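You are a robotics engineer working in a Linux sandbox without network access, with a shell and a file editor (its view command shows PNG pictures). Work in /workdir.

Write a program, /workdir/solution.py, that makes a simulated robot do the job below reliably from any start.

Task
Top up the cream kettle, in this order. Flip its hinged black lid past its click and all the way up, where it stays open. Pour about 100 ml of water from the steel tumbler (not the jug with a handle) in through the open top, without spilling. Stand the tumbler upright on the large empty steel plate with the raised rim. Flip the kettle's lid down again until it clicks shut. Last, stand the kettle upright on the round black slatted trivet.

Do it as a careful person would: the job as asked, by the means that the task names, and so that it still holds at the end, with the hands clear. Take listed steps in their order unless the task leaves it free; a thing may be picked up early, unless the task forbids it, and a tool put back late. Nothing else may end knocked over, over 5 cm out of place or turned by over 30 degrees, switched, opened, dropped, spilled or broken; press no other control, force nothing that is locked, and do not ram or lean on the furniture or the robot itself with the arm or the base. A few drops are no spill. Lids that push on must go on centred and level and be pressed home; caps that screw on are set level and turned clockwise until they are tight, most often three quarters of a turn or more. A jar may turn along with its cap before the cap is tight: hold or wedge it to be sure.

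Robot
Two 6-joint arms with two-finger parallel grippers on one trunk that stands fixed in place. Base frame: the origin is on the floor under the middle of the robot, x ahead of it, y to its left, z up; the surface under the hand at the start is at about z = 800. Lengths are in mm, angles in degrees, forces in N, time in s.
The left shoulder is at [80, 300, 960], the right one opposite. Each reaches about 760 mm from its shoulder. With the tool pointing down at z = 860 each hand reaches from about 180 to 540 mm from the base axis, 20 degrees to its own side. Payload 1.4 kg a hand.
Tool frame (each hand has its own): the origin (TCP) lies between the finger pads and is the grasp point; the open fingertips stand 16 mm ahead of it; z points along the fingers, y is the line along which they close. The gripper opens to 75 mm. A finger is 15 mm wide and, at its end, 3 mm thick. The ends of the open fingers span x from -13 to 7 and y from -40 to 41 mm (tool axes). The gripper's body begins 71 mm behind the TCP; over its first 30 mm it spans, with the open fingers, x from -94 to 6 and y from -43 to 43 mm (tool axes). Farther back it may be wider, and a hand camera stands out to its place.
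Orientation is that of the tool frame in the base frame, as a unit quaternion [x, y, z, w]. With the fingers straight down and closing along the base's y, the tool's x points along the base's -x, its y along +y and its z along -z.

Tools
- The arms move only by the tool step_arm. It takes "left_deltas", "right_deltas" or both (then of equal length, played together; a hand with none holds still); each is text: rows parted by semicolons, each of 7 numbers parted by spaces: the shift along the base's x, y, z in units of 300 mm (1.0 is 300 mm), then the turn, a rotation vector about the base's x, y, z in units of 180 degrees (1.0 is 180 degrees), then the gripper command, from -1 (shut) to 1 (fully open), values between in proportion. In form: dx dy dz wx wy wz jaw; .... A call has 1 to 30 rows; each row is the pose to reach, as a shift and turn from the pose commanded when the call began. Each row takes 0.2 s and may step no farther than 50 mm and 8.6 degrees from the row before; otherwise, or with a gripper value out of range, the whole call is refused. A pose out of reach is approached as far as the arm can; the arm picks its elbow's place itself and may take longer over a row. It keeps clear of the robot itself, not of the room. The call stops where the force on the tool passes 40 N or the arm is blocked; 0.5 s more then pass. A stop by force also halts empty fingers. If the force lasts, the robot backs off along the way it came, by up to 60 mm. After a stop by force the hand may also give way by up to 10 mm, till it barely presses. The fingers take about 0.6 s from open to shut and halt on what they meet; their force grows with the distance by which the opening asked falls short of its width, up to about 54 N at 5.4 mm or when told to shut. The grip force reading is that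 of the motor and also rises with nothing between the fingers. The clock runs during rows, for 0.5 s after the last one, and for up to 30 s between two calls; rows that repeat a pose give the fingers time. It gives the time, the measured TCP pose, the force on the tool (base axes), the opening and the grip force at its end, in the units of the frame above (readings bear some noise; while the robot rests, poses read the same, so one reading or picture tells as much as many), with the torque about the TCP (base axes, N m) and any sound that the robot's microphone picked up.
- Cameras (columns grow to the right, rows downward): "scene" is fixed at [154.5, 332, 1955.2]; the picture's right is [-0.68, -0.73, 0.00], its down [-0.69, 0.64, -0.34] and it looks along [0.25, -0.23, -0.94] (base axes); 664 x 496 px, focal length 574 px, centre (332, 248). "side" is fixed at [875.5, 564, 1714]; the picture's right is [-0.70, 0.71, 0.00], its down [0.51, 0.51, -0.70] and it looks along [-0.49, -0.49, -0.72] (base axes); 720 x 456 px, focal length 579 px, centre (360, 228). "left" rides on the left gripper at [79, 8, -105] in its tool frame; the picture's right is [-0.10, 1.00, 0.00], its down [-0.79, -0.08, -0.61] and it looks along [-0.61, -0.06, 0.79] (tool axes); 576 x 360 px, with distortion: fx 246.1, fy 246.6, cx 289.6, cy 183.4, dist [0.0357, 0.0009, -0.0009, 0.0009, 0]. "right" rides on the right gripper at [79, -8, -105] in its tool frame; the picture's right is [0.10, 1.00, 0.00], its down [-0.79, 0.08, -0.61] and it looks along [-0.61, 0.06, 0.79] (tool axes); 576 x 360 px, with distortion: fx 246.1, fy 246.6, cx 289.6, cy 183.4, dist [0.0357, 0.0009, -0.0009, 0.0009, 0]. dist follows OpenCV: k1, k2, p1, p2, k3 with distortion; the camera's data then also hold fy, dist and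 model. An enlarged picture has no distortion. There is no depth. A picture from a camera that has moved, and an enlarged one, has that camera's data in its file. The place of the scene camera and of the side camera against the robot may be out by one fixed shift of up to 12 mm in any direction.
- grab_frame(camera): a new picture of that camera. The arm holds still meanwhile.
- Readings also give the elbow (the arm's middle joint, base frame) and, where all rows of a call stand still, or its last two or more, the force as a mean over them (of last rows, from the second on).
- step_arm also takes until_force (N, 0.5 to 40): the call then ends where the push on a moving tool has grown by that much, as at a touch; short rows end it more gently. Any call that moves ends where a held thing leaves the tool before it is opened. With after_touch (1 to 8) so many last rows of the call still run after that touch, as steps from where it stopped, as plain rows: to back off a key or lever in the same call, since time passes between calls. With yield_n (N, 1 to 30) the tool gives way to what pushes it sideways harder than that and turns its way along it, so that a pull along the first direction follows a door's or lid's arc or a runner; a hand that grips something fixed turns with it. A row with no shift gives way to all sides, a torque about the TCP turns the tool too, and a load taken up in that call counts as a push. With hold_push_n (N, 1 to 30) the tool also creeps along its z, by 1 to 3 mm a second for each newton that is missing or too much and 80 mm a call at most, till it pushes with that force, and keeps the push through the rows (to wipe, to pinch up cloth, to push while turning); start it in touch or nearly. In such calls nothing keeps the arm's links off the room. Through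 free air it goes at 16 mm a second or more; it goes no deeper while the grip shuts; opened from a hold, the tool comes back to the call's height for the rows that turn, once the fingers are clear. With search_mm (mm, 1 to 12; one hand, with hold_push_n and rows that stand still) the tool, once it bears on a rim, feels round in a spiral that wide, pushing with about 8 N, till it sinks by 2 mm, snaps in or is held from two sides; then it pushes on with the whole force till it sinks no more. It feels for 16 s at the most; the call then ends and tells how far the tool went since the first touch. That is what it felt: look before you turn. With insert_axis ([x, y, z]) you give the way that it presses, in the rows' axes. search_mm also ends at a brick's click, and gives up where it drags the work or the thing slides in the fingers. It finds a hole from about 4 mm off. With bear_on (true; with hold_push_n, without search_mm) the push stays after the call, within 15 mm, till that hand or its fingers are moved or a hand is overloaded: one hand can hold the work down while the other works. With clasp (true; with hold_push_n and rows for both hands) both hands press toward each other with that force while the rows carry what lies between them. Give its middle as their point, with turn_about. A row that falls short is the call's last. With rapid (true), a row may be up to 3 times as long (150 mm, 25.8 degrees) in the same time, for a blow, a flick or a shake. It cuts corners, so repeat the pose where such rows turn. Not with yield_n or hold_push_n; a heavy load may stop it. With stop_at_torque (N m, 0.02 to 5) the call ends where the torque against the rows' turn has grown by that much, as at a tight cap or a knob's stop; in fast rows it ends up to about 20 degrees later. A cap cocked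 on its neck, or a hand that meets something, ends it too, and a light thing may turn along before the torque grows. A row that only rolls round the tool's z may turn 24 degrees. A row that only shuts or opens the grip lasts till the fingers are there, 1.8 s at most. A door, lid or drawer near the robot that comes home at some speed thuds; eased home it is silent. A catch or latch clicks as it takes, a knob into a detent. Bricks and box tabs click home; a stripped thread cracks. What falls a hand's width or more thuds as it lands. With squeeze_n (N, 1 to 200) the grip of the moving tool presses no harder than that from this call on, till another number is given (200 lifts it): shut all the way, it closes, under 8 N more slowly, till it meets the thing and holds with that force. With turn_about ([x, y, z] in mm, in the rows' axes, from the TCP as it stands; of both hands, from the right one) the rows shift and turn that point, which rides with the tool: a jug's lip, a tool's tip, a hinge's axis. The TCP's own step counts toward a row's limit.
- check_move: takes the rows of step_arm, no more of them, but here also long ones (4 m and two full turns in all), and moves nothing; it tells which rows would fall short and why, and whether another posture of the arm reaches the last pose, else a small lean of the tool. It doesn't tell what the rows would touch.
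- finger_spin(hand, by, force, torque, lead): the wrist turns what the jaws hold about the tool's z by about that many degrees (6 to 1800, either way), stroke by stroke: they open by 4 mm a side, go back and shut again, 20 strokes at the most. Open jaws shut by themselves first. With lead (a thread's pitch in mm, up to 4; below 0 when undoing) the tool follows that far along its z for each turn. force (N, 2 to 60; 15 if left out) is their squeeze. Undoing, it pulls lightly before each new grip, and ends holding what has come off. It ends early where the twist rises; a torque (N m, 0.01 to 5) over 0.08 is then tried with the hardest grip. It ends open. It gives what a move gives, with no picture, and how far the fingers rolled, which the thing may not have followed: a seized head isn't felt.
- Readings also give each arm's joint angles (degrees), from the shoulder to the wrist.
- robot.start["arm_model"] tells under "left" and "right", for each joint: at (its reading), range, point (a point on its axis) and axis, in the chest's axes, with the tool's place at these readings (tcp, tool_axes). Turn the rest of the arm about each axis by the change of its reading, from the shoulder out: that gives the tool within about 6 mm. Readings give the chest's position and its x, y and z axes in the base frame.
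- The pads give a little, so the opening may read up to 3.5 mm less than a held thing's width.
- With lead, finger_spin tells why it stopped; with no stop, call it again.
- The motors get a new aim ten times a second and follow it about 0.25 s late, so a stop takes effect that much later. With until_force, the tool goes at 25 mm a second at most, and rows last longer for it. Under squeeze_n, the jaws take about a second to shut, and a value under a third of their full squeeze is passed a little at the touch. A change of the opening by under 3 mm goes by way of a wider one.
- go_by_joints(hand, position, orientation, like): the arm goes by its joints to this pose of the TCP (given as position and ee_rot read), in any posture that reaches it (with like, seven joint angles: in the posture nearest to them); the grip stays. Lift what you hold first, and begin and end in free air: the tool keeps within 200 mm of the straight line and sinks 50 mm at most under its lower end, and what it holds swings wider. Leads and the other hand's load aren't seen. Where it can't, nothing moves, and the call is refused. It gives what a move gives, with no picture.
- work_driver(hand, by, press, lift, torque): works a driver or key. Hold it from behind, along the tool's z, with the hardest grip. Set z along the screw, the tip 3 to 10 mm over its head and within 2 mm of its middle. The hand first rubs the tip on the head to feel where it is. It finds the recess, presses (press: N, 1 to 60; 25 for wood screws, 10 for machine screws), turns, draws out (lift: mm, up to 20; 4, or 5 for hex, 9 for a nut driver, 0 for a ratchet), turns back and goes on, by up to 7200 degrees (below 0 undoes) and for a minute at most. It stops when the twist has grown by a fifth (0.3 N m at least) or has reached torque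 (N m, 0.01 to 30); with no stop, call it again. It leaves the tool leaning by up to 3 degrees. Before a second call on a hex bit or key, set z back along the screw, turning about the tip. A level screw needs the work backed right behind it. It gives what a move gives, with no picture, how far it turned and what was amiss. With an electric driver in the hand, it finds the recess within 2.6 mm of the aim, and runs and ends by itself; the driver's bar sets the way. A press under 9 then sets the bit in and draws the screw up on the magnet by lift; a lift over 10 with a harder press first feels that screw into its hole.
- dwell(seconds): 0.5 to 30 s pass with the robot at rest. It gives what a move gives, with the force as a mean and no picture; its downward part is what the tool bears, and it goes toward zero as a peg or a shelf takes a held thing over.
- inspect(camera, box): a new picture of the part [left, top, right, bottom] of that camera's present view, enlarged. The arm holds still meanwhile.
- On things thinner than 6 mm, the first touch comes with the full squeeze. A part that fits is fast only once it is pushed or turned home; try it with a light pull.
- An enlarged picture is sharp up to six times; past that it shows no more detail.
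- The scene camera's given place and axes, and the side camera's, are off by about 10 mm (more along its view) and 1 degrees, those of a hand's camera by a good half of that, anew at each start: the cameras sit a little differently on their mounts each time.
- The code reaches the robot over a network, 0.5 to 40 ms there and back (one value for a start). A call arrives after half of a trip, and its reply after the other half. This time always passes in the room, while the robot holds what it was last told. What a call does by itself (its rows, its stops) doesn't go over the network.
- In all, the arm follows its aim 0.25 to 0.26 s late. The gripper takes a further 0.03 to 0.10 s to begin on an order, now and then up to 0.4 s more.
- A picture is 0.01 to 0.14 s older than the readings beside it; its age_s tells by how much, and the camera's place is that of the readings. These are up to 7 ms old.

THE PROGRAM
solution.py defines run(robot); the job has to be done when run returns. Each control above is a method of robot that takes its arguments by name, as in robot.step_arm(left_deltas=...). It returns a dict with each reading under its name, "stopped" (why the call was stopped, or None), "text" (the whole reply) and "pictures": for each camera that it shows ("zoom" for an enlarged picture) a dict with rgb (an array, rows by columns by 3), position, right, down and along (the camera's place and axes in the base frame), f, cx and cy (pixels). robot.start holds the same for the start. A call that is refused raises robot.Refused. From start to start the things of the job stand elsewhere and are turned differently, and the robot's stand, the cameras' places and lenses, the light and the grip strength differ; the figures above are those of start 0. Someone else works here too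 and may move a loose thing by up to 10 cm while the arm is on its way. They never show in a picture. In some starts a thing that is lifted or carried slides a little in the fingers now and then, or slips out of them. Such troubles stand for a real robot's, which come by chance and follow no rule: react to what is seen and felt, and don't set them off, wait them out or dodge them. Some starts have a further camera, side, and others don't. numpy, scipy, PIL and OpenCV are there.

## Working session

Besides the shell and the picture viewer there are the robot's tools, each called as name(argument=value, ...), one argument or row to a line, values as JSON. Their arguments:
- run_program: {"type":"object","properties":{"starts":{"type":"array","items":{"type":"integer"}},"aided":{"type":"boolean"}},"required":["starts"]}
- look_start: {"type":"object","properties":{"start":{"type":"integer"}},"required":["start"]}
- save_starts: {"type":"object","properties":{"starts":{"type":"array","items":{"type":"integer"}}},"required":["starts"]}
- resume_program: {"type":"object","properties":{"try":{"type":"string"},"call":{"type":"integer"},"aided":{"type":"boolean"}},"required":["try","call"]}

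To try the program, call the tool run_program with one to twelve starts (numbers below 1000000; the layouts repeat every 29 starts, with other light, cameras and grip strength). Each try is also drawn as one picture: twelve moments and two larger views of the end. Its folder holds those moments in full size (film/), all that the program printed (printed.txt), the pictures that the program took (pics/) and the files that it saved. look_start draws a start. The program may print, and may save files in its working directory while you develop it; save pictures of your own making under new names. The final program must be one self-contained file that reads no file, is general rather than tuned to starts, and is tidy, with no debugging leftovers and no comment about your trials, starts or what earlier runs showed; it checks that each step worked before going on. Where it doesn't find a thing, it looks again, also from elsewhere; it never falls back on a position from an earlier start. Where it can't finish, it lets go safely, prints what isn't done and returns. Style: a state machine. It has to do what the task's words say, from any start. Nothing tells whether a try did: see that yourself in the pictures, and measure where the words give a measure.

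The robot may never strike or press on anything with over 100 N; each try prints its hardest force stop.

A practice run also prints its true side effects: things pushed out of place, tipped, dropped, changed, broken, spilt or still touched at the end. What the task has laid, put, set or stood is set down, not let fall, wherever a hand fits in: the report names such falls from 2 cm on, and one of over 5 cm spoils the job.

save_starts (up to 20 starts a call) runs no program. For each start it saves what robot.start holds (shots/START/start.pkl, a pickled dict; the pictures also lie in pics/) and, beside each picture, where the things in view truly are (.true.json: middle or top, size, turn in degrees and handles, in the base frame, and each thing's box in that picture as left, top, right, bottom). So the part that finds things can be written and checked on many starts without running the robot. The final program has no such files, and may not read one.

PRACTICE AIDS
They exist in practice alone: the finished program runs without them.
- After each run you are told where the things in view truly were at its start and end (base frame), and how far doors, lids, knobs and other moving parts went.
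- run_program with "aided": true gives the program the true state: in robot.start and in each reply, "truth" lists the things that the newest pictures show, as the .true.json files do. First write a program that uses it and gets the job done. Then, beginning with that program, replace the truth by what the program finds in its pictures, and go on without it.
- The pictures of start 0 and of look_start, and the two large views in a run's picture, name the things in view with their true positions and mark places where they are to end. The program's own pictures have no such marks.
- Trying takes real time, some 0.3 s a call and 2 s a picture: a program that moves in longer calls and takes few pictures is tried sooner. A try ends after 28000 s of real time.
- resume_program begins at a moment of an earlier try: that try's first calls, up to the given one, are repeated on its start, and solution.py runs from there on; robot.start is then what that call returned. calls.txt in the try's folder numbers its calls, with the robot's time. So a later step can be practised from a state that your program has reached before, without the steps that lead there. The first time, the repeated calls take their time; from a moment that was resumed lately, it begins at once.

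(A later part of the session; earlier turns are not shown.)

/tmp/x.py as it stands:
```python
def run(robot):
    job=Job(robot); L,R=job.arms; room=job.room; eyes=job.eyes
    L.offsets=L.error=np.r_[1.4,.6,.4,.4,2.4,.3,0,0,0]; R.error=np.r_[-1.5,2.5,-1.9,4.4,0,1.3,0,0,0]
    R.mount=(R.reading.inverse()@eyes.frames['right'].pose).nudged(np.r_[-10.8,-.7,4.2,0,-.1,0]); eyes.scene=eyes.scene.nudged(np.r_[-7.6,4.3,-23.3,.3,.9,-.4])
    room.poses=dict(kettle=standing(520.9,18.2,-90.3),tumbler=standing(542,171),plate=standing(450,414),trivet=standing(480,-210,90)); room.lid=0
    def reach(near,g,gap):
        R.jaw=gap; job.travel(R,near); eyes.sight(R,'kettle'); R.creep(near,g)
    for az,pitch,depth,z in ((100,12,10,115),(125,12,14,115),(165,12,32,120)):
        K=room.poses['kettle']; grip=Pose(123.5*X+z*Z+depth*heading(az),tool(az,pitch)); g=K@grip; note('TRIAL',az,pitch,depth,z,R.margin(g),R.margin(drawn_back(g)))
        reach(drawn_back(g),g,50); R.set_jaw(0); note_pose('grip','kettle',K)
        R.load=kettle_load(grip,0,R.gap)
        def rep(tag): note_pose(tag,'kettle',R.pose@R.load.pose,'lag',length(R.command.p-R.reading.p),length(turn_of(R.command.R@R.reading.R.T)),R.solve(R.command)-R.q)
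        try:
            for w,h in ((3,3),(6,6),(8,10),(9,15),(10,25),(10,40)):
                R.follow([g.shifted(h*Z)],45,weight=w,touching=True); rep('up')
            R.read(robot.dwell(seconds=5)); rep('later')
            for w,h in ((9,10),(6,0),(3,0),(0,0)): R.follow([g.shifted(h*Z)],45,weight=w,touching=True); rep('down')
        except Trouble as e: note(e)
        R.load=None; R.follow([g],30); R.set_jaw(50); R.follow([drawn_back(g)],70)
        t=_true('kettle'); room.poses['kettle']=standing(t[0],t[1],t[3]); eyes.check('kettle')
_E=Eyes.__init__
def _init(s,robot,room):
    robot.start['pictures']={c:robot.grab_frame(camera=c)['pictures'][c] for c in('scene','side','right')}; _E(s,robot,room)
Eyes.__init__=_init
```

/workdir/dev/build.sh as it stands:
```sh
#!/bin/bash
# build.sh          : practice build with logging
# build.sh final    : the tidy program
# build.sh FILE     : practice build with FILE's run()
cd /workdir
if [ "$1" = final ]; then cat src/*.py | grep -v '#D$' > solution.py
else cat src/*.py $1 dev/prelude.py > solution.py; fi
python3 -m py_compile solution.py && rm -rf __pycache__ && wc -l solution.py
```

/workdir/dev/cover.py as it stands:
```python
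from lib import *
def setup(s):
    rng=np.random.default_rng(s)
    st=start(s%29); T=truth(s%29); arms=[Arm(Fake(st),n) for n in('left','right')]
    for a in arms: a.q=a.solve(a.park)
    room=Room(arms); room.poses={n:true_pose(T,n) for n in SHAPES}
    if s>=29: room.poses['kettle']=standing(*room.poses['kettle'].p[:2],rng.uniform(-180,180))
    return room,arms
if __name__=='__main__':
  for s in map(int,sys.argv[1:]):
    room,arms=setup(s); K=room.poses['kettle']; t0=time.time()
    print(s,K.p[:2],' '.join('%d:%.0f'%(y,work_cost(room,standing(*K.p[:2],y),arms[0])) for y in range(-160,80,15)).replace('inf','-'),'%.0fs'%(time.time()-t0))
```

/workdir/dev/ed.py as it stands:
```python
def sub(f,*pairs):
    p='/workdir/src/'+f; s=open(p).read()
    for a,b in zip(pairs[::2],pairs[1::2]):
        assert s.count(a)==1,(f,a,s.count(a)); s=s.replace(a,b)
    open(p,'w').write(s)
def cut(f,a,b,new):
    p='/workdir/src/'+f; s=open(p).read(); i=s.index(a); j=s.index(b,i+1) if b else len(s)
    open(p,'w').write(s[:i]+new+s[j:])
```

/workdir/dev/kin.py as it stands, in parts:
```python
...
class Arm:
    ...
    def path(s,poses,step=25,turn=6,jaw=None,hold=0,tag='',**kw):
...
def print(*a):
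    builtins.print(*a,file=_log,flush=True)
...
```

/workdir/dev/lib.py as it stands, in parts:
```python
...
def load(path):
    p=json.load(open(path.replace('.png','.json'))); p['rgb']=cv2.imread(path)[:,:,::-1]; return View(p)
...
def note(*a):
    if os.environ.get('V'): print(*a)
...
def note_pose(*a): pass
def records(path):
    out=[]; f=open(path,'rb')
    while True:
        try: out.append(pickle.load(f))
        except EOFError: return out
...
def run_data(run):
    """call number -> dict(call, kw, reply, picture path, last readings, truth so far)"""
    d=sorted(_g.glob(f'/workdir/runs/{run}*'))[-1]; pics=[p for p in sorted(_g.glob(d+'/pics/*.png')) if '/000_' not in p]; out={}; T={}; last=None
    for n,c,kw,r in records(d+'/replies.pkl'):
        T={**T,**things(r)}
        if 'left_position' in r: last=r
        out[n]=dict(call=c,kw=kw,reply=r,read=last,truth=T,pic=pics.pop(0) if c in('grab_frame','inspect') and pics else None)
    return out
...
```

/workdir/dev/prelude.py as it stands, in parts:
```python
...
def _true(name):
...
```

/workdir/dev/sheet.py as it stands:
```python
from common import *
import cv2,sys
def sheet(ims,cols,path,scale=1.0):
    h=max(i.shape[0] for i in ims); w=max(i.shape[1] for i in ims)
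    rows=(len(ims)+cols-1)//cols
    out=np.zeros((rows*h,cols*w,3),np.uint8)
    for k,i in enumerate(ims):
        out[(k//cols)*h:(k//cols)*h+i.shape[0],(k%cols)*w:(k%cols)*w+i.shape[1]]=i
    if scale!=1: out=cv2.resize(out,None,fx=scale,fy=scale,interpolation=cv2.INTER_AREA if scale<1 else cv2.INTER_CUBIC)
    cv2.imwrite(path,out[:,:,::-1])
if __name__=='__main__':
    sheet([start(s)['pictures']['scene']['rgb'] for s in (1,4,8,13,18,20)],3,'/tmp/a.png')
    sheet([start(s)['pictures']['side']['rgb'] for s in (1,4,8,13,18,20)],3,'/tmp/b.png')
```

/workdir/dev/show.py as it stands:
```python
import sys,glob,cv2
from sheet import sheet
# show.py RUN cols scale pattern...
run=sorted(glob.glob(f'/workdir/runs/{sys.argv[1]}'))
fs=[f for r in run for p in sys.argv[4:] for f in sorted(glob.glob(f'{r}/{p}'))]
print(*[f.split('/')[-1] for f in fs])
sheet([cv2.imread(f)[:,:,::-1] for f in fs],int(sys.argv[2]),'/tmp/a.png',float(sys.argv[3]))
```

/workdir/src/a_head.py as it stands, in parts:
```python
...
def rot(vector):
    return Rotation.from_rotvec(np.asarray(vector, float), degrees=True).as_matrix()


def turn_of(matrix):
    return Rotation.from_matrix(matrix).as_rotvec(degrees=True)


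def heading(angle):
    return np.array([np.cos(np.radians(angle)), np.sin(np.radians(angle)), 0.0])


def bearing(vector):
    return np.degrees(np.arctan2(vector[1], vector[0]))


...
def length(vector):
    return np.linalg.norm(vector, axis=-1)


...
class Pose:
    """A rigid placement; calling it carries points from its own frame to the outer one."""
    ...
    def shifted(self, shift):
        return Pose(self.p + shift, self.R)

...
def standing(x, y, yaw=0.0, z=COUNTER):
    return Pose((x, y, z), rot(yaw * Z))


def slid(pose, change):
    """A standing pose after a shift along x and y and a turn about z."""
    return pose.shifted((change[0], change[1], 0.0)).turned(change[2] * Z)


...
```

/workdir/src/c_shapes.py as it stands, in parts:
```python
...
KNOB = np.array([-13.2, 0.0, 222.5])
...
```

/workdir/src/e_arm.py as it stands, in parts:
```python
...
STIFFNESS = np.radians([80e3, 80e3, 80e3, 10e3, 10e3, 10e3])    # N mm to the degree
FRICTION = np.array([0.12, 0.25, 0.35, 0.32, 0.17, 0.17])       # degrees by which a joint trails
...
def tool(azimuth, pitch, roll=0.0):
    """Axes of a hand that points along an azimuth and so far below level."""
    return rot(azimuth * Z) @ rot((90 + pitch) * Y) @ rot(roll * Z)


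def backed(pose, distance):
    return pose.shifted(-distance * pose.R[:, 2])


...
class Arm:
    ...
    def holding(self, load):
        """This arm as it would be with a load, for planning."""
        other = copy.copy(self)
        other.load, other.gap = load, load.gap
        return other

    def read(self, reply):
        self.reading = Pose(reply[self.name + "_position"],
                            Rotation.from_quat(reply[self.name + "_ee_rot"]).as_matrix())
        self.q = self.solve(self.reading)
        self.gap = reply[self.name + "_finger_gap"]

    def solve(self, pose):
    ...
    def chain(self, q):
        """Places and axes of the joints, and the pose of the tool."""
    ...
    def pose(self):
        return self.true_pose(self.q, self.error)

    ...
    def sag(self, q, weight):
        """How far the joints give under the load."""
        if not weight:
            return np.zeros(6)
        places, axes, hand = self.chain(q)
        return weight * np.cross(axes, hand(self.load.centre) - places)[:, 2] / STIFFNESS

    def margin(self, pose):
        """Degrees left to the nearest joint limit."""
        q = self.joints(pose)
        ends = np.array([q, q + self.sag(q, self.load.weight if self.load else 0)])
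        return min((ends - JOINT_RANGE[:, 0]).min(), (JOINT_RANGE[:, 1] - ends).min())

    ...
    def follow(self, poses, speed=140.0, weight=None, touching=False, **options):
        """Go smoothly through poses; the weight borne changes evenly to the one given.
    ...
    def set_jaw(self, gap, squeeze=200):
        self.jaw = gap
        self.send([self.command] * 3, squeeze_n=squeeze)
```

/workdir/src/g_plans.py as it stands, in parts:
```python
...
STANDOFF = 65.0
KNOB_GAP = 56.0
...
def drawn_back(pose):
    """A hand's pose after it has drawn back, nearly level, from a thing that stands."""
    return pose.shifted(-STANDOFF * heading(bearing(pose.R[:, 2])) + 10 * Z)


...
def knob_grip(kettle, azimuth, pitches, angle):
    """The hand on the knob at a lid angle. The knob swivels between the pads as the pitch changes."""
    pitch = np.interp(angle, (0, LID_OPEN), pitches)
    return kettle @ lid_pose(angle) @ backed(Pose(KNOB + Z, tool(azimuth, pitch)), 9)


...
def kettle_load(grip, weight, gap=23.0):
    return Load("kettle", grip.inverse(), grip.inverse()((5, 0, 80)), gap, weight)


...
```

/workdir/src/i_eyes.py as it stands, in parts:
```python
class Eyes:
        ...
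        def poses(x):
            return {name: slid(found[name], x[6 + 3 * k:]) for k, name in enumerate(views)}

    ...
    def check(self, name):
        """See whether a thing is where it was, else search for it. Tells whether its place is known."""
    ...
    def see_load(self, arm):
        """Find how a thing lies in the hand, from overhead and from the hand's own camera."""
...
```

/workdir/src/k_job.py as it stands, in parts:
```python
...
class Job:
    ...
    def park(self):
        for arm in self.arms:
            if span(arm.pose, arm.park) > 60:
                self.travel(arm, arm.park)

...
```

```bash
cd /workdir && grep -v 'gap [45]' runs/017_start24/log.txt | cut -c1-190
```

```text
[3 55s] TRIAL 100 12 10 115 32.64 28.92
[5 58s] sight right kettle [-4.1 -3.6  1.3] [58.6]
[9 64s]    mv r [ 530.  -105.3  913.5] e [-0.1 -1.7 -1.5] [-1.8 -0.1  0.5] F [-3.5 -0.7 -0.2] gap 21.4 w 
[9 64s] grip kettle [520.9  18.2 800.  -90.3   0. ] TRUE [522.9  18.4 797.  -91.    2.   -0. ]
[10 66s]    mv r [ 530.9 -105.7  916.1] e [ 0.8 -2.1 -1.9] [-1.8 -0.2  0.4] F [ 0.6  1.6 -6.9] gap 21.4 w 3
[10 66s] up kettle [521.4  12.4 797.4 -89.9   1.8] lag 41.65 8.73 [ 0.  -1.8 -1.4 -3.8 -0.2  3.5] TRUE [523.3  18.  797.  -91.    2.   -0. ]
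[11 68s]    mv r [ 531.5 -105.6  918.1] e [ 1.4 -2.  -2.9] [-1.1 -0.3  0.3] F [  2.   0. -14.] gap 21.4 w 6
[11 68s] up kettle [522.2  13.9 800.8 -90.    1.1] lag 78.98 15.62 [ 0.1 -3.3 -2.4 -7.7 -0.2  4.8] TRUE [525.2  17.  796.  -92.    3.   -0. ]
[12 70s]    mv r [ 529.1 -106.   915.3] e [-1.1 -2.4 -9.7] [-2.1  0.7  0.5] F [ 0.4  0.6 -1. ] gap 21.4 w 8 !! {'stopped': 'stopped in row 5 (right hand): the arm was blocked; the commanded 
[12 70s] the right arm was stopped: stopped in row 5 (right hand): the arm was blocked; the commanded pose is now the measured one
[13 71s]    mv r [ 527.4 -105.2  913.9] e [-2.7 -1.6 -1.1] [-1.7  0.4  0.4] F [-0.4 -0.6  2.3] gap 21.4 w  !! {'stops so far': 1}
[16 75s] measure kettle [517.4  19.2 800.  -90.    0. ] sup 0.9 share 1.0 TRUE [516.   19.7 800.  -90.    0.   -0. ]
[16 75s] TRIAL 125 12 14 115 32.33 27.74
[18 77s] sight right kettle [ 2.7 -3.4  1. ] [65.7]
[22 83s]    mv r [529.1 -96.3 913.4] e [ 0.3  0.  -1.6] [-1.2 -0.5  0.6] F [-4.7 -1.2  0.7] gap 21.4 w  !! {'stops so far': 1}
[22 83s] grip kettle [517.4  19.2 800.  -90.    0. ] TRUE [520.3  17.7 797.  -90.    2.   -0. ]
[23 85s]    mv r [530.1 -96.5 915.6] e [ 1.3 -0.3 -2.4] [-1.1 -0.7  0.6] F [-2.5 -1.3 -5.1] gap 21.4 w 3 !! {'stops so far': 1}
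[23 85s] up kettle [519.   16.6 798.2 -89.5   1.3] lag 39.4 6.39 [ 0.2 -2.  -1.1 -3.4  0.2  3.3] TRUE [520.7  17.7 797.  -90.    2.   -0. ]
[24 86s]    mv r [530.1 -95.3 918. ] e [ 1.3  1.  -3. ] [-0.6 -0.6 -0. ] F [  1.6   0.9 -10.3] gap 21.4 w 6 !! {'stops so far': 1}
[24 86s] up kettle [520.   19.  801.7 -90.1   0.8] lag 73.8 11.97 [-0.1 -3.4 -2.2 -6.9 -0.9  4.2] TRUE [521.3  17.4 797.  -90.    3.   -0. ]
[25 88s]    mv r [528.8 -97.8 916.9] e [-0.  -1.5 -8.1] [-1.   0.4 -0.4] F [-0.2 -0.3 -1.8] gap 21.1 w 8 !! {'stopped': 'stopped in row 5 (right hand): the arm was blocked; the commanded pos
[25 88s] the right arm was stopped: stopped in row 5 (right hand): the arm was blocked; the commanded pose is now the measured one
[26 90s]    mv r [527.4 -98.9 914.2] e [-1.4 -2.7 -0.8] [-0.5 -0.6 -0.1] F [-4.1 -0.3  1.3] gap 21.1 w  !! {'stops so far': 2}
[29 93s] measure kettle [516.6  16.4 800.  -90.1   0. ] sup 0.89 share 1.0 TRUE [515.   16.7 800.  -90.    0.   -0. ]
[29 93s] TRIAL 165 12 32 120 24.97 17.87
[31 96s] sight right kettle [-1.6  2.4 -1.1] [57.3]
[35 102s]    mv r [524.9 -75.9 919.4] e [ 0.3  0.3 -0.6] [-0.2 -0.7  0.4] F [-3.8 -1.9  0.1] gap 20.1 w  !! {'stops so far': 2}
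[35 102s] grip kettle [516.6  16.4 800.  -90.1   0. ] TRUE [527.7  17.9 797.  -94.    2.   -0. ]
[36 104s]    mv r [525.2 -75.5 921.3] e [ 0.5  0.7 -1.7] [-0.2 -0.9  0.4] F [-0.8 -1.7 -5. ] gap 20.1 w 3 !! {'stops so far': 2}
[36 104s] up kettle [518.3  16.6 800.8 -89.7   0.9] lag 26.55 3.49 [ 0.  -1.7 -1.1 -1.9 -1.1  1.6] TRUE [528.   17.9 798.  -94.    2.   -0. ]
[37 105s]    mv r [526.2 -74.7 923.4] e [ 1.6  1.5 -2.6] [-0.3 -0.8  0.5] F [ 0.   0.1 -8.6] gap 20.1 w 6 !! {'stops so far': 2}
[37 105s] up kettle [519.1  17.2 802.9 -89.7   0.9] lag 48.82 7.72 [-0.  -3.1 -1.5 -4.5 -2.5  2.1] TRUE [528.3  18.5 798.  -94.    2.   -0. ]
[38 107s]    mv r [527.1 -75.  925.7] e [ 2.5  1.2 -4.3] [-0.3 -0.4 -0.1] F [  3.    0.8 -11.7] gap 20.1 w 8 !! {'stops so far': 2}
[38 107s] up kettle [520.   17.  805.2 -90.2   0.5] lag 64.82 11.08 [-0.1 -4.  -2.2 -5.7 -3.9  1.7] TRUE [530.6  18.4 798.  -95.    3.   -0. ]
[39 108s]    mv r [526.6 -75.2 929.7] e [ 2.   1.  -5.3] [-0.4  0.  -0.3] F [ -3.5  -0.5 -11.4] gap 20.1 w 9 !! {'stops so far': 2}
[39 108s] up kettle [519.   16.6 809.  -90.4   0.4] lag 73.17 12.96 [-0.1 -4.3 -2.6 -6.7 -4.6  1.7] TRUE [531.8  17.6 799.  -96.    3.   -0. ]
[40 110s]    mv r [526.3 -73.7 944.7] e [ 1.7  2.5 -0.3] [-0.  -0.5 -0. ] F [  2.8   0.6 -15.1] gap 19.7 w 10 !! {'stops so far': 2}
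[40 110s] up kettle [519.3  18.9 824.6 -90.2   0.5] lag 75.48 13.74 [-0.2 -4.3 -2.9 -7.  -4.8  1.4] TRUE [535.   15.3 796.  -98.    7.   -0. ]
[41 111s]    mv r [526.2 -74.3 959.9] e [ 1.6  2.  -0.1] [ 0.1 -0.1 -0.1] F [  0.6   0.4 -12.6] gap 19.7 w 10 !! {'stops so far': 2}
[41 111s] up kettle [518.5  18.6 840.1 -90.3   0.1] lag 75.89 14.12 [-0.1 -4.2 -3.  -7.1 -4.7  1. ] TRUE [534.9  11.2 795.  -99.   12.   -0. ]
[42 116s] later kettle [518.4  18.5 840.2 -90.3   0.1] lag 75.81 14.12 [-0.1 -4.2 -3.  -7.1 -4.7  1.1] TRUE [534.9  11.2 795.  -99.   12.   -0. ]
[43 118s]    mv r [528.4 -71.5 952.3] e [ 3.8  4.7 22.3] [ 1.4 -3.1  0.7] F [-1.6 -1.4 -2.9] gap 19.7 w 9 !! {'stops so far': 2}
[43 118s] down kettle [525.8  23.9 834.2 -89.4   3.4] lag 35.6 8.99 [-0.2 -1.2 -1.2 -6.2 -3.3  0.1] TRUE [536.6  13.7 798.  -98.   10.   -0. ]
[44 120s]    mv r [528.4 -72.3 947.8] e [ 3.8  3.9 27.8] [ 2.3 -3.8  1.7] F [-0.4 -1.6  0.6] gap 19.7 w 6 !! {'stops so far': 2}
[44 120s] down kettle [525.4  24.8 831.2 -88.3   4.5] lag 10.06 3.57 [ 0.2 -0.2 -0.1 -2.7 -0.3 -0.6] TRUE [536.3  12.  799.  -98.    9.   -0. ]
[45 122s]    mv r [527.7 -73.7 945.2] e [ 3.1  2.5 25.2] [ 2.1 -3.8  1.7] F [-1.4 -2.2  2. ] gap 19.7 w 3 !! {'stops so far': 2}
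[45 122s] down kettle [524.7  23.  828.2 -88.3   4.3] lag 8.62 1.0 [ 0.4  0.7  0.3 -0.2  1.2 -0.5] TRUE [536.3  11.  799.  -98.    8.   -0. ]
[46 123s]    mv r [523.7 -77.8 919.4] e [-0.9 -1.5 -0.6] [ 0.2 -0.6  0.7] F [-1.3 -2.3 -0.3] gap 19.4 w 0 !! {'stops so far': 2}
[46 123s] down kettle [515.7  15.2 799.7 -89.4   0.6] lag 3.51 1.3 [ 0.4  0.1  0.2 -0.1  1.2  0.9] TRUE [ 541.7   12.   800.  -101.     0.    -0. ]
[47 125s]    mv r [524.  -77.7 919.6] e [-0.7 -1.4 -0.4] [ 0.1 -0.5  0.7] F [-3.3 -2.9 -1.2] gap 19.4 w  !! {'stops so far': 2}
[50 128s] measure kettle [ 543.1   11.9  800.  -101.4    0. ] sup 0.86 share 1.0 TRUE [ 541.7   12.4  800.  -101.     0.    -0. ]
[50 128s] END cpu 1.59
```

```bash
cd /workdir && cat > /tmp/w.py <<'E'
import sys; sys.path.insert(0,'dev')
from cover import *
room,arms=setup(24); R=arms[1]
for run in ('017_start24','015_start24'):
  for name,qc,q,qa,lean,s1,w in records(f'runs/{run}/moves.pkl'):
    if w<5: continue
    P,A,H=R.chain(q); d=qc-q
    if np.abs(d).max()<2: continue
    d2=d-np.sign(d)*np.minimum(FRICTION+0.06*np.abs(d),np.abs(d))
    J=np.c_[np.cross(A,H.p-P),A]
    x=np.linalg.solve(J,d2*STIFFNESS)
    y=np.linalg.lstsq(J[:,2:5]/STIFFNESS[:,None],d2,rcond=None)[0]
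    print(w,q.round(),d,'F',x[:3],'M',x[3:].round(),'| Fz,Mx,My',y)
E
python3 /tmp/w.py; python3 dev/show.py '016*' 4 0.5 'film/*' >/dev/null; ls runs/016_start24/film
```

```text
6 [ 29.  20. 133. -55.  18.   1.] [ 0.1 -3.3 -2.4 -7.7 -0.2  4.8] F [-1.4 -0.5 10.5] M [ 493. 1474.  -56.] | Fz,Mx,My [  10.1  480.5 1470.3]
8 [ 29.  19. 133. -54.  18.   1.] [  0.   -4.5  -3.4 -11.2  -0.2   6.6] F [-1.3 -0.4 14.5] M [ 696. 1940. -108.] | Fz,Mx,My [  13.9  694.6 1911.3]
6 [ 19.  20. 132. -55. -16.  -6.] [-0.1 -3.4 -2.2 -6.9 -0.9  4.2] F [-2.6 -1.  11.2] M [-131. 1297.  -95.] | Fz,Mx,My [  10.7 -141.4 1390.7]
8 [ 19.  19. 132. -53. -16.  -6.] [ -0.   -4.2  -3.1 -10.5  -1.4   5.4] F [-1.8 -0.8 13.1] M [ 165. 1275.  -25.] | Fz,Mx,My [  12.7  156.7 1337.2]
6 [ 11.  29. 110. -27. -63. -27.] [-0.  -3.1 -1.5 -4.5 -2.5  2.1] F [-5.1 -0.7  7.7] M [ 254.  -71. -876.] | Fz,Mx,My [   7.9 -158.2  407.3]
8 [ 11.  29. 110. -27. -62. -26.] [-0.1 -4.  -2.2 -5.7 -3.9  1.7] F [-4.8 -1.4 10.9] M [-303.  103. -493.] | Fz,Mx,My [  8.9 111.5 344.5]
9 [ 11.  28. 109. -25. -62. -26.] [-0.1 -4.3 -2.6 -6.7 -4.6  1.7] F [-4.  -1.3 11.7] M [-215.  149. -333.] | Fz,Mx,My [  9.7 289.8 306.8]
10 [ 11.  27. 109. -24. -62. -25.] [-0.2 -4.3 -2.9 -7.  -4.8  1.4] F [-1.8 -1.3 11.8] M [-336.  308.   84.] | Fz,Mx,My [  9.4 441.9 234.5]
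10 [ 11.  25. 107. -21. -62. -25.] [-0.1 -4.2 -3.  -7.1 -4.7  1. ] F [-1.9 -1.1 11.6] M [-394.  250.   86.] | Fz,Mx,My [  9.1 434.7 174.4]
9 [ 11.  27. 109. -29. -63. -24.] [-0.2 -1.2 -1.2 -6.2 -3.3  0.1] F [-0.5 -0.1  0.7] M [1963. -536. -148.] | Fz,Mx,My [   1.2 1722.9 -444.7]
6 [ 11.  28. 110. -31. -65. -24.] [ 0.2 -0.2 -0.1 -2.7 -0.3 -0.6] F [-0.9  0.7 -1.3] M [1099. -432. -401.] | Fz,Mx,My [   0.4  320.7 -203.5]
10 [ 13.  16. 114. -23. -45. -19.] [-0.  -3.8 -2.4 -6.2 -3.2  1.4] F [-4.8 -1.8 10.1] M [-356.  296. -177.] | Fz,Mx,My [  8.2 -62.4 437.6]
00_51s.png
01_51s.png
02_55s.png
03_55s.png
04_55s.png
05_62s.png
06_62s.png
07_68s.png
08_68s.png
09_68s.png
10_68s.png
11_68s.png
```

```bash
cd /workdir && cat > /tmp/w.py <<'E'
import sys; sys.path.insert(0,'dev')
from cover import *
room,arms=setup(24); R=arms[1]
def ev(spot,grip):
    A=R.holding(kettle_load(grip,10)); p=spot@grip; q=A.solve(p); s=A.sag(q,10); c=A.chain(q+s)[2]
    return A.margin(p),length(c.p-p.p),length(turn_of(c.R@p.R.T)),np.abs(s).max()
for xy in ((510,-40),(520,-290)):
  print(xy, ' '.join('%9d'%y for y in range(-240,20,20)))
  for az,pitch in ((90,12),(120,12),(180,12),(240,12),(270,12),(120,35),(240,35),(180,60),(180,85),(0,70)):
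    g=Pose(123.5*X+115*Z+12*heading(az),tool(az,pitch)) if pitch<50 else backed(Pose((88,0,181),tool(az,pitch)),-15)
    r=[ev(standing(*xy,y,830),g) for y in range(-240,20,20)]
    print('%4d %3d  '%(az,pitch),' '.join('%3.0f/%2.0f/%2.0f'%x[1:] if x[0]>3 else '        -' for x in r))
E
python3 /tmp/w.py
```

```text
(510, -40)      -240      -220      -200      -180      -160      -140      -120      -100       -80       -60       -40       -20         0
  90  12           -         -         -         -         -         -  81/26/13 107/26/15 110/22/13  92/15/10  70/ 9/ 7  56/ 5/ 7         -
 120  12           -         -         -         -         -  84/26/14 118/27/17 117/22/15  88/15/11  62/ 8/ 6  58/ 8/ 8         -         -
 180  12           -         -         -  82/19/13 124/25/18 124/25/18  82/19/13         -         -         -         -         -         -
 240  12    62/ 8/ 6  88/15/11 117/22/15 118/27/17  84/26/14         -         -         -         -         -         -         -         -
 270  12    92/15/10 110/22/13 107/26/15  81/26/13         -         -         -         -         -         -         -         -         -
 120  35           -         -         -         -  69/19/ 9  91/23/12 110/23/14 104/20/12  83/14/ 8  67/11/ 8         -         -         -
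 240  35    67/11/ 8  83/14/ 8 104/19/12 110/23/14  91/23/12  69/19/ 9         -         -         -         -         -         -         -
 180  60           -         -  55/12/ 6  65/14/ 7  73/15/ 9  73/15/ 9  65/14/ 7  55/12/ 6         -         -         -         -         -
 180  85           -         -         -         -         -         -         -         -         -         -         -         -         -
   0  70           -         -         -         -         -         -         -         -         -         -         -         -         -
(520, -290)      -240      -220      -200      -180      -160      -140      -120      -100       -80       -60       -40       -20         0
  90  12           -         -         -         -         -  86/26/14 104/24/14  93/18/11  70/11/ 7  51/ 6/ 7  46/ 6/ 7         -         -
 120  12           -         -         -         -  92/27/16 117/25/17  94/17/13  62/10/ 7  47/ 7/ 6         -         -         -         -
 180  12           -  55/15/ 9  88/21/14 128/26/19  95/22/15  55/15/ 8         -         -         -         -         -         -         -
 240  12    89/16/12 116/24/16  97/27/16         -         -         -         -         -         -         -         -         -         -
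 270  12   105/23/14  90/26/14  63/22/ 9         -         -         -         -         -         -         -         -         -         -
 120  35           -         -         -  70/20/ 9  96/23/13 104/21/14  87/16/10  65/11/ 7  56/10/ 9  57/10/10         -         -         -
 240  35    84/15/10 103/21/13  98/23/14  73/21/10  55/15/10         -         -         -         -         -         -         -         -
 180  60    45/10/ 7  54/12/ 5  65/14/ 8  70/15/ 9  66/14/ 8  55/12/ 6  46/10/ 7         -         -         -         -         -         -
 180  85           -         -  34/ 8/ 3  34/ 9/ 3  34/ 8/ 3         -         -         -         -         -         -         -         -
   0  70           -         -         -         -         -         -         -         -         -         -         -         -         -
```

```bash
cd /workdir && python3 - <<'E'
s=open('/tmp/x.py').read()
i=s.index("    for az,pitch,depth"); j=s.index('_E=Eyes')
s=s[:i]+'''    def rep(tag): note_pose(tag,'kettle',R.pose@R.load.pose,'lag',length(R.command.p-R.reading.p),length(turn_of(R.command.R@R.reading.R.T)),R.solve(R.command)-R.q)
    def trial(az,pitch,depth,z,ups):
        K=room.poses['kettle']; grip=Pose(123.5*X+z*Z,rot(-3.5*Y))@Pose(depth*heading(az),tool(az,pitch)); g=K@grip; note('TRIAL',az,pitch,depth,z,R.margin(g),R.margin(drawn_back(g)))
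        reach(drawn_back(g),g,48); note_pose('at','kettle',K); R.set_jaw(0); note_pose('grip','kettle',K)
        R.load=kettle_load(grip,0,R.gap)
        try:
            for w,h in ups:
                R.follow([g.shifted(h*Z)],45,weight=w,touching=True); rep('up')
            R.read(robot.dwell(seconds=5)); rep('later')
            try: eyes.see_load(R)
            except Trouble: pass
            for w,h in ((7,0),(0,0)): R.follow([g.shifted(h*Z)],45,weight=w,touching=True); rep('down')
        except Trouble as e: note(e)
        R.load=None; R.follow([g],30); R.set_jaw(48); R.follow([drawn_back(g)],70)
        t=_true('kettle'); room.poses['kettle']=standing(t[0],t[1],t[3]); eyes.check('kettle')
    trial(100,12,10,115,[(5,3),(6,5),(6.4,5),(6.8,5),(7.2,5),(7.6,5),(8,5),(8.4,5)])
    K=room.poses['kettle']; az=bearing(K.p-R.base)-22-K.yaw
    way=[knob_grip(slid(K,(0,0,t)),az,(40,40),0) for t in np.linspace(0,50,7)]
    reach(backed(way[0],STANDOFF),way[0],KNOB_GAP); R.set_jaw(0); R.follow(way[1:],130)
    R.set_jaw(KNOB_GAP); R.follow([backed(R.pose,STANDOFF)],80); room.poses['kettle']=slid(K,(0,0,48)); job.park(); eyes.check('kettle')
    trial(108,12,10,115,[(5,3),(7,8),(8,15),(9,22),(10,30),(10,45)])
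'''+s[j:]
open('/tmp/x.py','w').write(s)
E
dev/build.sh /tmp/x.py
```

```text
1498 solution.py
```

resume_program(
  try="011_start24",
  call=29,
  aided=true,
)

```text
start 24: the program crashed; ended at 84 s after 22 calls; force stops 0; side effects: none; picture: runs/018_start24/film.png
truly, at the start (base frame, mm): kettle lid middle [521.0, 17.0, 999.0], turned to -0.0 degrees (shut 0.0, open 82.0); steel tumbler middle [542.0, 171.0, 848.0], turned -22.0 degrees; kettle middle [520.0, -11.0, 898.0], turned -90.0 degrees; rimmed steel plate middle [450.0, 414.0, 811.0], turned -87.0 degrees; trivet middle [480.0, -210.0, 809.0], turned -90.0 degrees; kitchen scale tare button middle [629.0, -270.0, 819.0], slid to -0.0 (shut 0.0, open 2.0); spoon middle [632.0, 345.0, 809.0], turned -88.0 degrees; kettle switch middle [423.0, -35.0, 822.0], turned to -0.0 degrees (shut 0.0, open 14.0); school tiffin box lid middle [685.0, 175.0, 852.0], turned -90.0 degrees; school tiffin box middle [685.0, 175.0, 828.0], turned -90.0 degrees; kitchen scale middle [715.0, -215.0, 809.0], turned -90.0 degrees; noodle saucepan middle [699.0, 432.0, 846.0], turned -87.0 degrees; fork middle [748.0, 315.0, 811.0], turned -90.0 degrees; masala cup middle [805.0, 375.0, 811.0], turned -90.0 degrees; checked dish cloth middle [714.0, -7.0, 802.0], its own corners [[610.0, 95.0, 804.0], [612.0, -111.0, 801.0], [819.0, -107.0, 801.0], [815.0, 95.0, 801.0]], 100% lying open
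truly, at the end (base frame, mm): kettle lid middle [522.0, 18.0, 999.0], turned to -0.0 degrees (shut 0.0, open 82.0); steel tumbler middle [542.0, 171.0, 848.0], turned -22.0 degrees; kettle middle [521.0, -10.0, 898.0], turned -91.0 degrees; rimmed steel plate middle [450.0, 414.0, 811.0], turned -87.0 degrees; trivet middle [480.0, -210.0, 809.0], turned -90.0 degrees; kettle switch middle [424.0, -33.0, 822.0], turned to 0.0 degrees (shut 0.0, open 14.0); school tiffin box lid middle [685.0, 175.0, 852.0], turned -90.0 degrees; school tiffin box middle [685.0, 175.0, 828.0], turned -90.0 degrees; checked dish cloth middle [714.0, -7.0, 802.0], its own corners [[610.0, 95.0, 804.0], [612.0, -111.0, 801.0], [819.0, -107.0, 801.0], [815.0, 95.0, 801.0]], 100% lying open; blender speed dial middle [842.0, 25.0, 885.0], turned to 0.0 degrees (shut 0.0, open 120.0); spoon middle [632.0, 345.0, 809.0], turned -88.0 degrees; kitchen scale middle [715.0, -215.0, 809.0], turned -90.0 degrees; kitchen scale tare button middle [629.0, -270.0, 819.0], slid to -0.0 (shut 0.0, open 2.0); fork middle [748.0, 315.0, 811.0], turned -90.0 degrees; blender jug middle [935.0, 0.0, 1053.0], turned -90.0 degrees; blender lid middle [935.0, 25.0, 1162.0], turned -90.0 degrees
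truly, parts that move: kettle lid turns from 0 (shut) to 82 (open) degrees: -0 at the start, -0 to 0.1 on the way, -0 at the end; kitchen scale tare button slides from 0 (shut) to 2 (open) mm: -0 at the start, -0 to -0 on the way, -0 at the end; kettle switch turns from 0 (shut) to 14 (open) degrees: -0 at the start, -0 to -0 on the way, 0 at the end; blender speed dial turns from 0 (shut) to 120 (open) degrees: 0 at the start, 0 to 0 on the way, 0 at the end
Traceback (most recent call last):
  File "solution.py", line 1497, in run
    try: _run(_Robot(robot))
         ~~~~^^^^^^^^^^^^^^^
  File "solution.py", line 1446, in run
    reach(backed(way[0],STANDOFF),way[0],KNOB_GAP); R.set_jaw(0); R.follow(way[1:],130)
                                                                  ~~~~~~~~^^^^^^^^^^^^^
  File "solution.py", line 651, in follow
    return self.send(orders[1:] + orders[-1:], **options)
           ~~~~~~~~~^^^^^^^^^^^^^^^^^^^^^^^^^^^^^^^^^^^^^
  File "solution.py", line 667, in send
    raise Trouble(f"the {self.name} arm was stopped: {reply['stopped']}")
<run_path>.Trouble: the right arm was stopped: stopped in row 7 (right hand): the held thing left the tool; the commanded pose is now the measured one
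```

```bash
cd /workdir && grep -v ' mv ' runs/018_start24/log.txt | cut -c1-170
```

```text
[3 55s] TRIAL 100 12 10 115 34.15 29.82
[5 58s] sight right kettle [-3.2 -3.5  1.2] [53.]
[8 63s] at kettle [520.9  18.2 800.  -90.3   0. ] TRUE [520.  19. 800. -90.   0.  -0.]
[9 64s] grip kettle [520.9  18.2 800.  -90.3   0. ] TRUE [521.9  19.4 800.  -91.    0.   -0. ]
[10 66s] up kettle [523.4  14.3 801.  -90.1   1.3] lag 62.82 13.07 [ 0.  -2.5 -1.8 -6.6 -0.3  4.4] TRUE [521.9  19.  800.  -91.    0.   -0. ]
[11 68s] the right arm was stopped: stopped in row 4 (right hand): the arm was blocked; the commanded pose is now the measured one
[15 73s] measure kettle [522.9  18.9 800.  -91.2   0. ] sup 0.88 share 1.0 TRUE [521.6  19.4 800.  -91.    0.   -0. ]
[17 76s] sight right kettle [-0.9  0.9 -0.5] [72.4]
[22 84s] END cpu 0.84
```

```bash
cd /workdir && grep ' mv ' runs/018_start24/log.txt | cut -c1-150 | sed -n '5,8p;13,20p'; python3 - <<'E'
import sys; sys.path.insert(0,'dev')
from cover import *
room,arms=setup(24); R=arms[1]
for run in ('016','017','018'):
    D=run_data(run); M=records(f'runs/{run}_start24/moves.pkl'); N=[n for n,d in D.items() if d['call']=='step_arm']
    for k,(n,m) in enumerate(zip(N,M)):
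        if m[6]>=5:
            c=R.chain(m[1])[2]; p=R.chain(M[k-1][2])[2]; p2=R.chain(m[2])[2]
            print(run,n,'w',m[6],'rows',len(D[n]['kw']['right_deltas'].split(';')),'dt %.1f'%(D[n]['reply']['time']-D[N[k-1]]['reply']['time']),'lag vs before %.0f %.1f'%(length(c.p-p.p),length(turn_of(c.R@p.R.T))),'after %.0f %.1f'%(length(c.p-p2.p),length(turn_of(c.R@p2.R.T))),m[1]-m[2],(D[n]['reply']['stopped'] or '')[:18])
D=run_data('018')
for n in (20,21,22): print(D[n]['truth']['kettle'],D[n]['truth']['kettle lid']['handles'])
E
```

```text
[9 64s]    mv r [ 530.5 -104.7  914.6] e [ 0.4 -1.1 -0.3] [-1.5 -0.1  0.4] F [-5.3 -1.8  1. ] gap 22.4 w 
[10 66s]    mv r [ 532.1 -105.   918.5] e [ 2.  -1.4  0.6] [-1.2 -0.5  0.2] F [-1.5  0.7 -8.8] gap 22.4 w 5
[11 68s]    mv r [ 530.8 -104.   915.7] e [ 0.7 -0.4 -4.2] [-1.7  0.2  0.6] F [-1.   0.5 -0.9] gap 22.4 w 6 !! {'stopped': 'stopped in row 4 (right ha
[12 70s]    mv r [ 529.5 -105.3  914.6] e [-0.6 -1.6 -0.3] [-1.2 -0.1  0.1] F [2.9 1.  0.7] gap 22.4 w  !! {'stops so far': 1}
[19 79s]    mv r [ 502.2   25.8 1036.4] e [-2.1 -2.  -3.3] [-0.7  0.8 -0. ] F [-3.7 -2.6 -0.8] gap 56.4 w  !! {'stops so far': 1}
[20 80s]    mv r [ 518.    31.8 1032.5] e [1.5 1.2 3.2] [ 0.6 -0.7  0.2] F [-1.5 -0.6  0.1] gap 56.4 w  !! {'stops so far': 1}
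[21 82s]    mv r [ 519.1   29.  1032.7] e [ 2.6 -1.5  3.4] [ 0.  -0.8 -0.1] F [-1.5  0.1  1.1] gap 22.4 w  !! {'stops so far': 1}
[22 84s]    mv r [ 522.2   35.6 1041.3] e [12.4 14.2 12. ] [  3.   -2.4 -33.5] F [-2.8 -2.7 -3. ] gap 0.0 w  !! {'stopped': 'stopped in row 7 (right h
016 10 w 10 rows 13 dt 3.7 lag vs before 153 27.1 after 153 30.2 [  0.2  -5.3  -4.3 -18.   -0.8   6.3] stopped in row 13 
017 11 w 6 rows 6 dt 1.7 lag vs before 81 16.1 after 79 15.6 [ 0.1 -3.3 -2.4 -7.7 -0.2  4.8] 
017 12 w 8 rows 5 dt 2.1 lag vs before 107 20.6 after 111 21.9 [  0.   -4.5  -3.4 -11.2  -0.2   6.6] stopped in row 5 (
017 24 w 6 rows 6 dt 1.7 lag vs before 76 12.2 after 74 12.0 [-0.1 -3.4 -2.2 -6.9 -0.9  4.2] 
017 25 w 8 rows 5 dt 2.0 lag vs before 100 15.9 after 102 17.0 [ -0.   -4.2  -3.1 -10.5  -1.4   5.4] stopped in row 5 (
017 37 w 6 rows 6 dt 1.7 lag vs before 51 7.7 after 49 7.7 [-0.  -3.1 -1.5 -4.5 -2.5  2.1] 
017 38 w 8 rows 5 dt 1.5 lag vs before 67 10.5 after 65 11.1 [-0.1 -4.  -2.2 -5.7 -3.9  1.7] 
017 39 w 9 rows 4 dt 1.4 lag vs before 77 12.5 after 73 13.0 [-0.1 -4.3 -2.6 -6.7 -4.6  1.7] 
017 40 w 10 rows 4 dt 1.3 lag vs before 90 14.4 after 75 13.7 [-0.2 -4.3 -2.9 -7.  -4.8  1.4] 
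017 41 w 10 rows 4 dt 1.4 lag vs before 91 13.8 after 76 14.1 [-0.1 -4.2 -3.  -7.1 -4.7  1. ] 
017 43 w 9 rows 6 dt 7.2 lag vs before 29 12.4 after 36 9.0 [-0.2 -1.2 -1.2 -6.2 -3.3  0.1] 
017 44 w 6 rows 6 dt 1.8 lag vs before 6 4.7 after 10 3.6 [ 0.2 -0.2 -0.1 -2.7 -0.3 -0.6] 
018 10 w 5 rows 8 dt 2.1 lag vs before 67 13.6 after 63 13.1 [ 0.  -2.5 -1.8 -6.6 -0.3  4.4] 
018 11 w 6 rows 4 dt 1.8 lag vs before 77 15.5 after 80 16.4 [-0.1 -3.3 -2.2 -8.4 -0.2  5.2] stopped in row 4 (
{'name': 'kettle', 'centre': [521.0, -11.0, 898.0], 'size': [219.0, 156.0, 196.0], 'yaw': -91.0, 'tilt': 0, 'foot_top_z': [800.0, 996.0], 'handles': [[519.0, -105.0, 913.0]]} [[522.0, 33.0, 1022.0]]
{'name': 'kettle', 'centre': [521.0, -10.0, 898.0], 'size': [219.0, 156.0, 196.0], 'yaw': -91.0, 'tilt': 0, 'foot_top_z': [800.0, 996.0], 'handles': [[520.0, -103.0, 913.0]]} [[522.0, 35.0, 1022.0]]
{'name': 'kettle', 'centre': [521.0, -10.0, 898.0], 'size': [219.0, 156.0, 196.0], 'yaw': -91.0, 'tilt': 0, 'foot_top_z': [800.0, 996.0], 'handles': [[520.0, -103.0, 913.0]]} [[522.0, 35.0, 1022.0]]
```

```bash
cd /workdir && python3 - <<'E'
import sys; sys.path.insert(0,'dev')
from ed import *
sub('g_plans.py','backed(Pose(KNOB + Z, tool(azimuth, pitch)), 9)','Pose(KNOB, tool(azimuth, pitch)) @ Pose((4, 0, -4))')
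s=open('/tmp/x.py').read()
s=s.replace("    trial(100,12,10,115,[(5,3),(6,5),(6.4,5),(6.8,5),(7.2,5),(7.6,5),(8,5),(8.4,5)])\n","")
open('/tmp/x.py','w').write(s)
E
dev/build.sh /tmp/x.py
```

```text
1497 solution.py
```

resume_program(
  try="011_start24",
  call=29,
  aided=true,
)

```text
start 24: the program ran to its end; ended at 99 s after 29 calls; force stops 0; side effects: none; picture: runs/019_start24/film.png
truly, at the start (base frame, mm): kettle lid middle [521.0, 17.0, 999.0], turned to -0.0 degrees (shut 0.0, open 82.0); steel tumbler middle [542.0, 171.0, 848.0], turned -22.0 degrees; kettle middle [520.0, -11.0, 898.0], turned -90.0 degrees; rimmed steel plate middle [450.0, 414.0, 811.0], turned -87.0 degrees; trivet middle [480.0, -210.0, 809.0], turned -90.0 degrees; kitchen scale tare button middle [629.0, -270.0, 819.0], slid to -0.0 (shut 0.0, open 2.0); spoon middle [632.0, 345.0, 809.0], turned -88.0 degrees; kettle switch middle [423.0, -35.0, 822.0], turned to -0.0 degrees (shut 0.0, open 14.0); school tiffin box lid middle [685.0, 175.0, 852.0], turned -90.0 degrees; school tiffin box middle [685.0, 175.0, 828.0], turned -90.0 degrees; kitchen scale middle [715.0, -215.0, 809.0], turned -90.0 degrees; noodle saucepan middle [699.0, 432.0, 846.0], turned -87.0 degrees; fork middle [748.0, 315.0, 811.0], turned -90.0 degrees; masala cup middle [805.0, 375.0, 811.0], turned -90.0 degrees; checked dish cloth middle [714.0, -7.0, 802.0], its own corners [[610.0, 95.0, 804.0], [612.0, -111.0, 801.0], [819.0, -107.0, 801.0], [815.0, 95.0, 801.0]], 100% lying open
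truly, at the end (base frame, mm): kettle lid middle [529.0, 11.0, 999.0], turned to -0.0 degrees (shut 0.0, open 82.0); steel tumbler middle [542.0, 171.0, 848.0], turned -22.0 degrees; kettle middle [550.0, -8.0, 898.0], turned -41.0 degrees; rimmed steel plate middle [450.0, 414.0, 811.0], turned -87.0 degrees; trivet middle [480.0, -210.0, 809.0], turned -90.0 degrees; kettle switch middle [504.0, -96.0, 822.0], turned to 0.0 degrees (shut 0.0, open 14.0); kitchen scale middle [715.0, -215.0, 809.0], turned -90.0 degrees; kitchen scale tare button middle [629.0, -270.0, 819.0], slid to -0.0 (shut 0.0, open 2.0); checked dish cloth middle [714.0, -7.0, 802.0], its own corners [[610.0, 95.0, 804.0], [612.0, -111.0, 801.0], [819.0, -107.0, 801.0], [815.0, 95.0, 801.0]], 100% lying open; blender speed dial middle [842.0, 25.0, 885.0], turned to 0.0 degrees (shut 0.0, open 120.0); school tiffin box lid middle [685.0, 175.0, 852.0], turned -90.0 degrees; school tiffin box middle [685.0, 175.0, 828.0], turned -90.0 degrees; kettle base middle [935.0, -177.0, 811.0], turned -90.0 degrees; blender middle [935.0, 25.0, 875.0], turned -90.0 degrees; blender jug middle [935.0, 0.0, 1053.0], turned -90.0 degrees; steel water jug middle [885.0, 187.0, 876.0], turned -140.0 degrees
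truly, parts that move: kettle lid turns from 0 (shut) to 82 (open) degrees: -0 at the start, -0 to -0 on the way, -0 at the end; kitchen scale tare button slides from 0 (shut) to 2 (open) mm: -0 at the start, -0 to -0 on the way, -0 at the end; kettle switch turns from 0 (shut) to 14 (open) degrees: -0 at the start, -0 to -0 on the way, 0 at the end; blender speed dial turns from 0 (shut) to 120 (open) degrees: 0 at the start, 0 to 0 on the way, 0 at the end
```

```bash
cd /workdir && grep -v 'gap [45]' runs/019_start24/log.txt | cut -c1-170
```

```text
[5 59s] sight right kettle [-2.6 -2.7 -0.6] [77.5]
[9 66s]    mv r [ 517.4   28.5 1022.5] e [ 1.9 -1.6  0.5] [-0.1 -0.3 -0.4] F [-3.9 -2.2 -0.3] gap 22.8 w 
[10 69s]    mv r [ 513.6   19.3 1022. ] e [ 5.4 -2.4 -0. ] [-0.2 -0.5 -1.4] F [-6.7 -2.2 -0.3] gap 22.4 w 
[14 76s] measure kettle [526.2  14.1 800.  -42.    0. ] sup 0.9 share 1.0 TRUE [525.4  15.3 800.  -42.    0.   -0. ]
[14 76s] TRIAL 108 12 10 115 36.28 30.37
[16 80s] sight right kettle [-1.9 -3.5 -1.9] [63.]
[19 84s] at kettle [526.2  14.1 800.  -42.    0. ] TRUE [525.4  15.3 800.  -42.    0.   -0. ]
[20 86s]    mv r [621.1 -57.7 914.3] e [-0.9  1.7 -0.5] [-0.4 -0.6  0.3] F [-3.6 -1.8  0.4] gap 21.8 w 
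[20 86s] grip kettle [526.2  14.1 800.  -42.    0. ] TRUE [526.7  15.6 799.  -42.    0.   -0. ]
[21 88s]    mv r [621.4 -57.8 917.4] e [-0.6  1.6 -0.5] [-0.3 -0.5  0.4] F [-3.5 -1.2 -7.5] gap 21.8 w 5
[21 88s] up kettle [526.2  14.5 801.3 -41.6   0.6] lag 40.53 4.02 [-0.1 -2.2 -1.6 -2.3 -1.4  3.9] TRUE [527.   15.6 799.  -42.    1.   -0. ]
[22 89s]    mv r [622.1 -58.  918.5] e [ 0.1  1.4 -4.3] [-0.2 -0.1 -0.1] F [-1.5  0.  -9.1] gap 21.8 w 7
[22 89s] up kettle [526.5  15.2 803.3 -42.1   0.2] lag 58.75 5.97 [-0.1 -3.3 -2.2 -2.9 -2.4  4.7] TRUE [528.  16. 799. -42.   1.  -0.]
[23 91s]    mv r [622.6 -58.2 919.6] e [  0.6   1.2 -10.2] [-0.4  0.6 -0.5] F [ -3.5  -1.5 -11.2] gap 21.8 w 8
[23 91s] up kettle [526.2  15.3 805.2 -42.5   0.7] lag 71.99 7.42 [-0.1 -4.3 -2.4 -3.3 -3.1  5.1] TRUE [528.7  16.3 798.  -42.    2.   -0. ]
[24 92s]    mv r [621.5 -59.1 920.9] e [ -0.5   0.3 -15.9] [-0.7  1.7 -0.9] F [  2.7   0.6 -12.3] gap 21.8 w 9
[24 92s] up kettle [523.4  14.6 808.1 -42.9   1.8] lag 85.15 9.34 [-0.1 -4.9 -2.9 -4.4 -3.9  5.5] TRUE [528.6  16.6 797.  -43.    3.   -0. ]
[25 94s]    mv r [621.2 -64.4 917.2] e [ -0.8  -5.  -27.6] [-2.7  2.2 -1.7] F [-0.7 -1.  -2.6] gap 21.8 w 10 !! {'stopped': 'stopped in row 4 (right hand): the arm was bl
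[25 94s] the right arm was stopped: stopped in row 4 (right hand): the arm was blocked; the commanded pose is now the measured one
[26 96s]    mv r [622.5 -61.8 914.2] e [ 0.5 -2.4 -0.6] [-0.1 -0.3 -0.5] F [-1.7 -1.1  0. ] gap 21.4 w  !! {'stops so far': 1}
[29 99s] measure kettle [527.7  10.7 800.  -41.6   0. ] sup 0.88 share 1.0 TRUE [526.6  11.7 800.  -41.    0.   -0. ]
[29 99s] END cpu 1.18
```

```bash
cd /workdir && python3 - <<'E'
s=open('/tmp/x.py').read()
i=s.index("    K=room.poses['kettle']; az=bearing"); j=s.index('_E=Eyes')
s=s[:i]+'''    room.poses['kettle']=standing(526.2,14.1,-42)
    trial(108,12,10,115,[(14,45),(14,45)])
'''+s[j:]
open('/tmp/x.py','w').write(s)
E
dev/build.sh /tmp/x.py
```

```text
1494 solution.py
```

resume_program(
  try="019_start24",
  call=43,
  aided=true,
)

```text
start 24: the program ran to its end; ended at 97 s after 14 calls; force stops 0; side effects: kettle is still touched; picture: runs/020_start24/film.png
truly, at the start (base frame, mm): kettle lid middle [521.0, 17.0, 999.0], turned to -0.0 degrees (shut 0.0, open 82.0); steel tumbler middle [542.0, 171.0, 848.0], turned -22.0 degrees; kettle middle [520.0, -11.0, 898.0], turned -90.0 degrees; rimmed steel plate middle [450.0, 414.0, 811.0], turned -87.0 degrees; trivet middle [480.0, -210.0, 809.0], turned -90.0 degrees; kitchen scale tare button middle [629.0, -270.0, 819.0], slid to -0.0 (shut 0.0, open 2.0); spoon middle [632.0, 345.0, 809.0], turned -88.0 degrees; kettle switch middle [423.0, -35.0, 822.0], turned to -0.0 degrees (shut 0.0, open 14.0); school tiffin box lid middle [685.0, 175.0, 852.0], turned -90.0 degrees; school tiffin box middle [685.0, 175.0, 828.0], turned -90.0 degrees; kitchen scale middle [715.0, -215.0, 809.0], turned -90.0 degrees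; noodle saucepan middle [699.0, 432.0, 846.0], turned -87.0 degrees; fork middle [748.0, 315.0, 811.0], turned -90.0 degrees; masala cup middle [805.0, 375.0, 811.0], turned -90.0 degrees; checked dish cloth middle [714.0, -7.0, 802.0], its own corners [[610.0, 95.0, 804.0], [612.0, -111.0, 801.0], [819.0, -107.0, 801.0], [815.0, 95.0, 801.0]], 100% lying open
truly, at the end (base frame, mm): kettle lid middle [550.0, -15.0, 999.0], turned to -0.0 degrees (shut 0.0, open 82.0); steel tumbler middle [542.0, 171.0, 848.0], turned -22.0 degrees; kettle middle [562.0, -41.0, 898.0], turned -64.0 degrees; rimmed steel plate middle [450.0, 414.0, 811.0], turned -87.0 degrees; trivet middle [480.0, -210.0, 809.0], turned -90.0 degrees; kettle switch middle [486.0, -104.0, 822.0], turned to 0.0 degrees (shut 0.0, open 14.0); checked dish cloth middle [714.0, -11.0, 801.0], its own corners [[606.0, 85.0, 804.0], [615.0, -118.0, 801.0], [821.0, -110.0, 801.0], [810.0, 98.0, 801.0]], 100% lying open; kitchen scale middle [715.0, -215.0, 809.0], turned -90.0 degrees; kitchen scale tare button middle [629.0, -270.0, 819.0], slid to -0.0 (shut 0.0, open 2.0); blender speed dial middle [842.0, 25.0, 885.0], turned to 0.0 degrees (shut 0.0, open 120.0); school tiffin box lid middle [685.0, 175.0, 852.0], turned -90.0 degrees; school tiffin box middle [685.0, 175.0, 828.0], turned -90.0 degrees; blender middle [935.0, 25.0, 875.0], turned -90.0 degrees; kettle base middle [935.0, -177.0, 811.0], turned -90.0 degrees; blender jug middle [935.0, 0.0, 1053.0], turned -90.0 degrees; steel water jug middle [885.0, 187.0, 876.0], turned -140.0 degrees
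truly, parts that move: kettle lid turns from 0 (shut) to 82 (open) degrees: -0 at the start, -0 to -0 on the way, -0 at the end; kitchen scale tare button slides from 0 (shut) to 2 (open) mm: -0 at the start, -0 to -0 on the way, -0 at the end; kettle switch turns from 0 (shut) to 14 (open) degrees: -0 at the start, -0 to -0 on the way, 0 at the end; blender speed dial turns from 0 (shut) to 120 (open) degrees: 0 at the start, 0 to 0 on the way, 0 at the end
```

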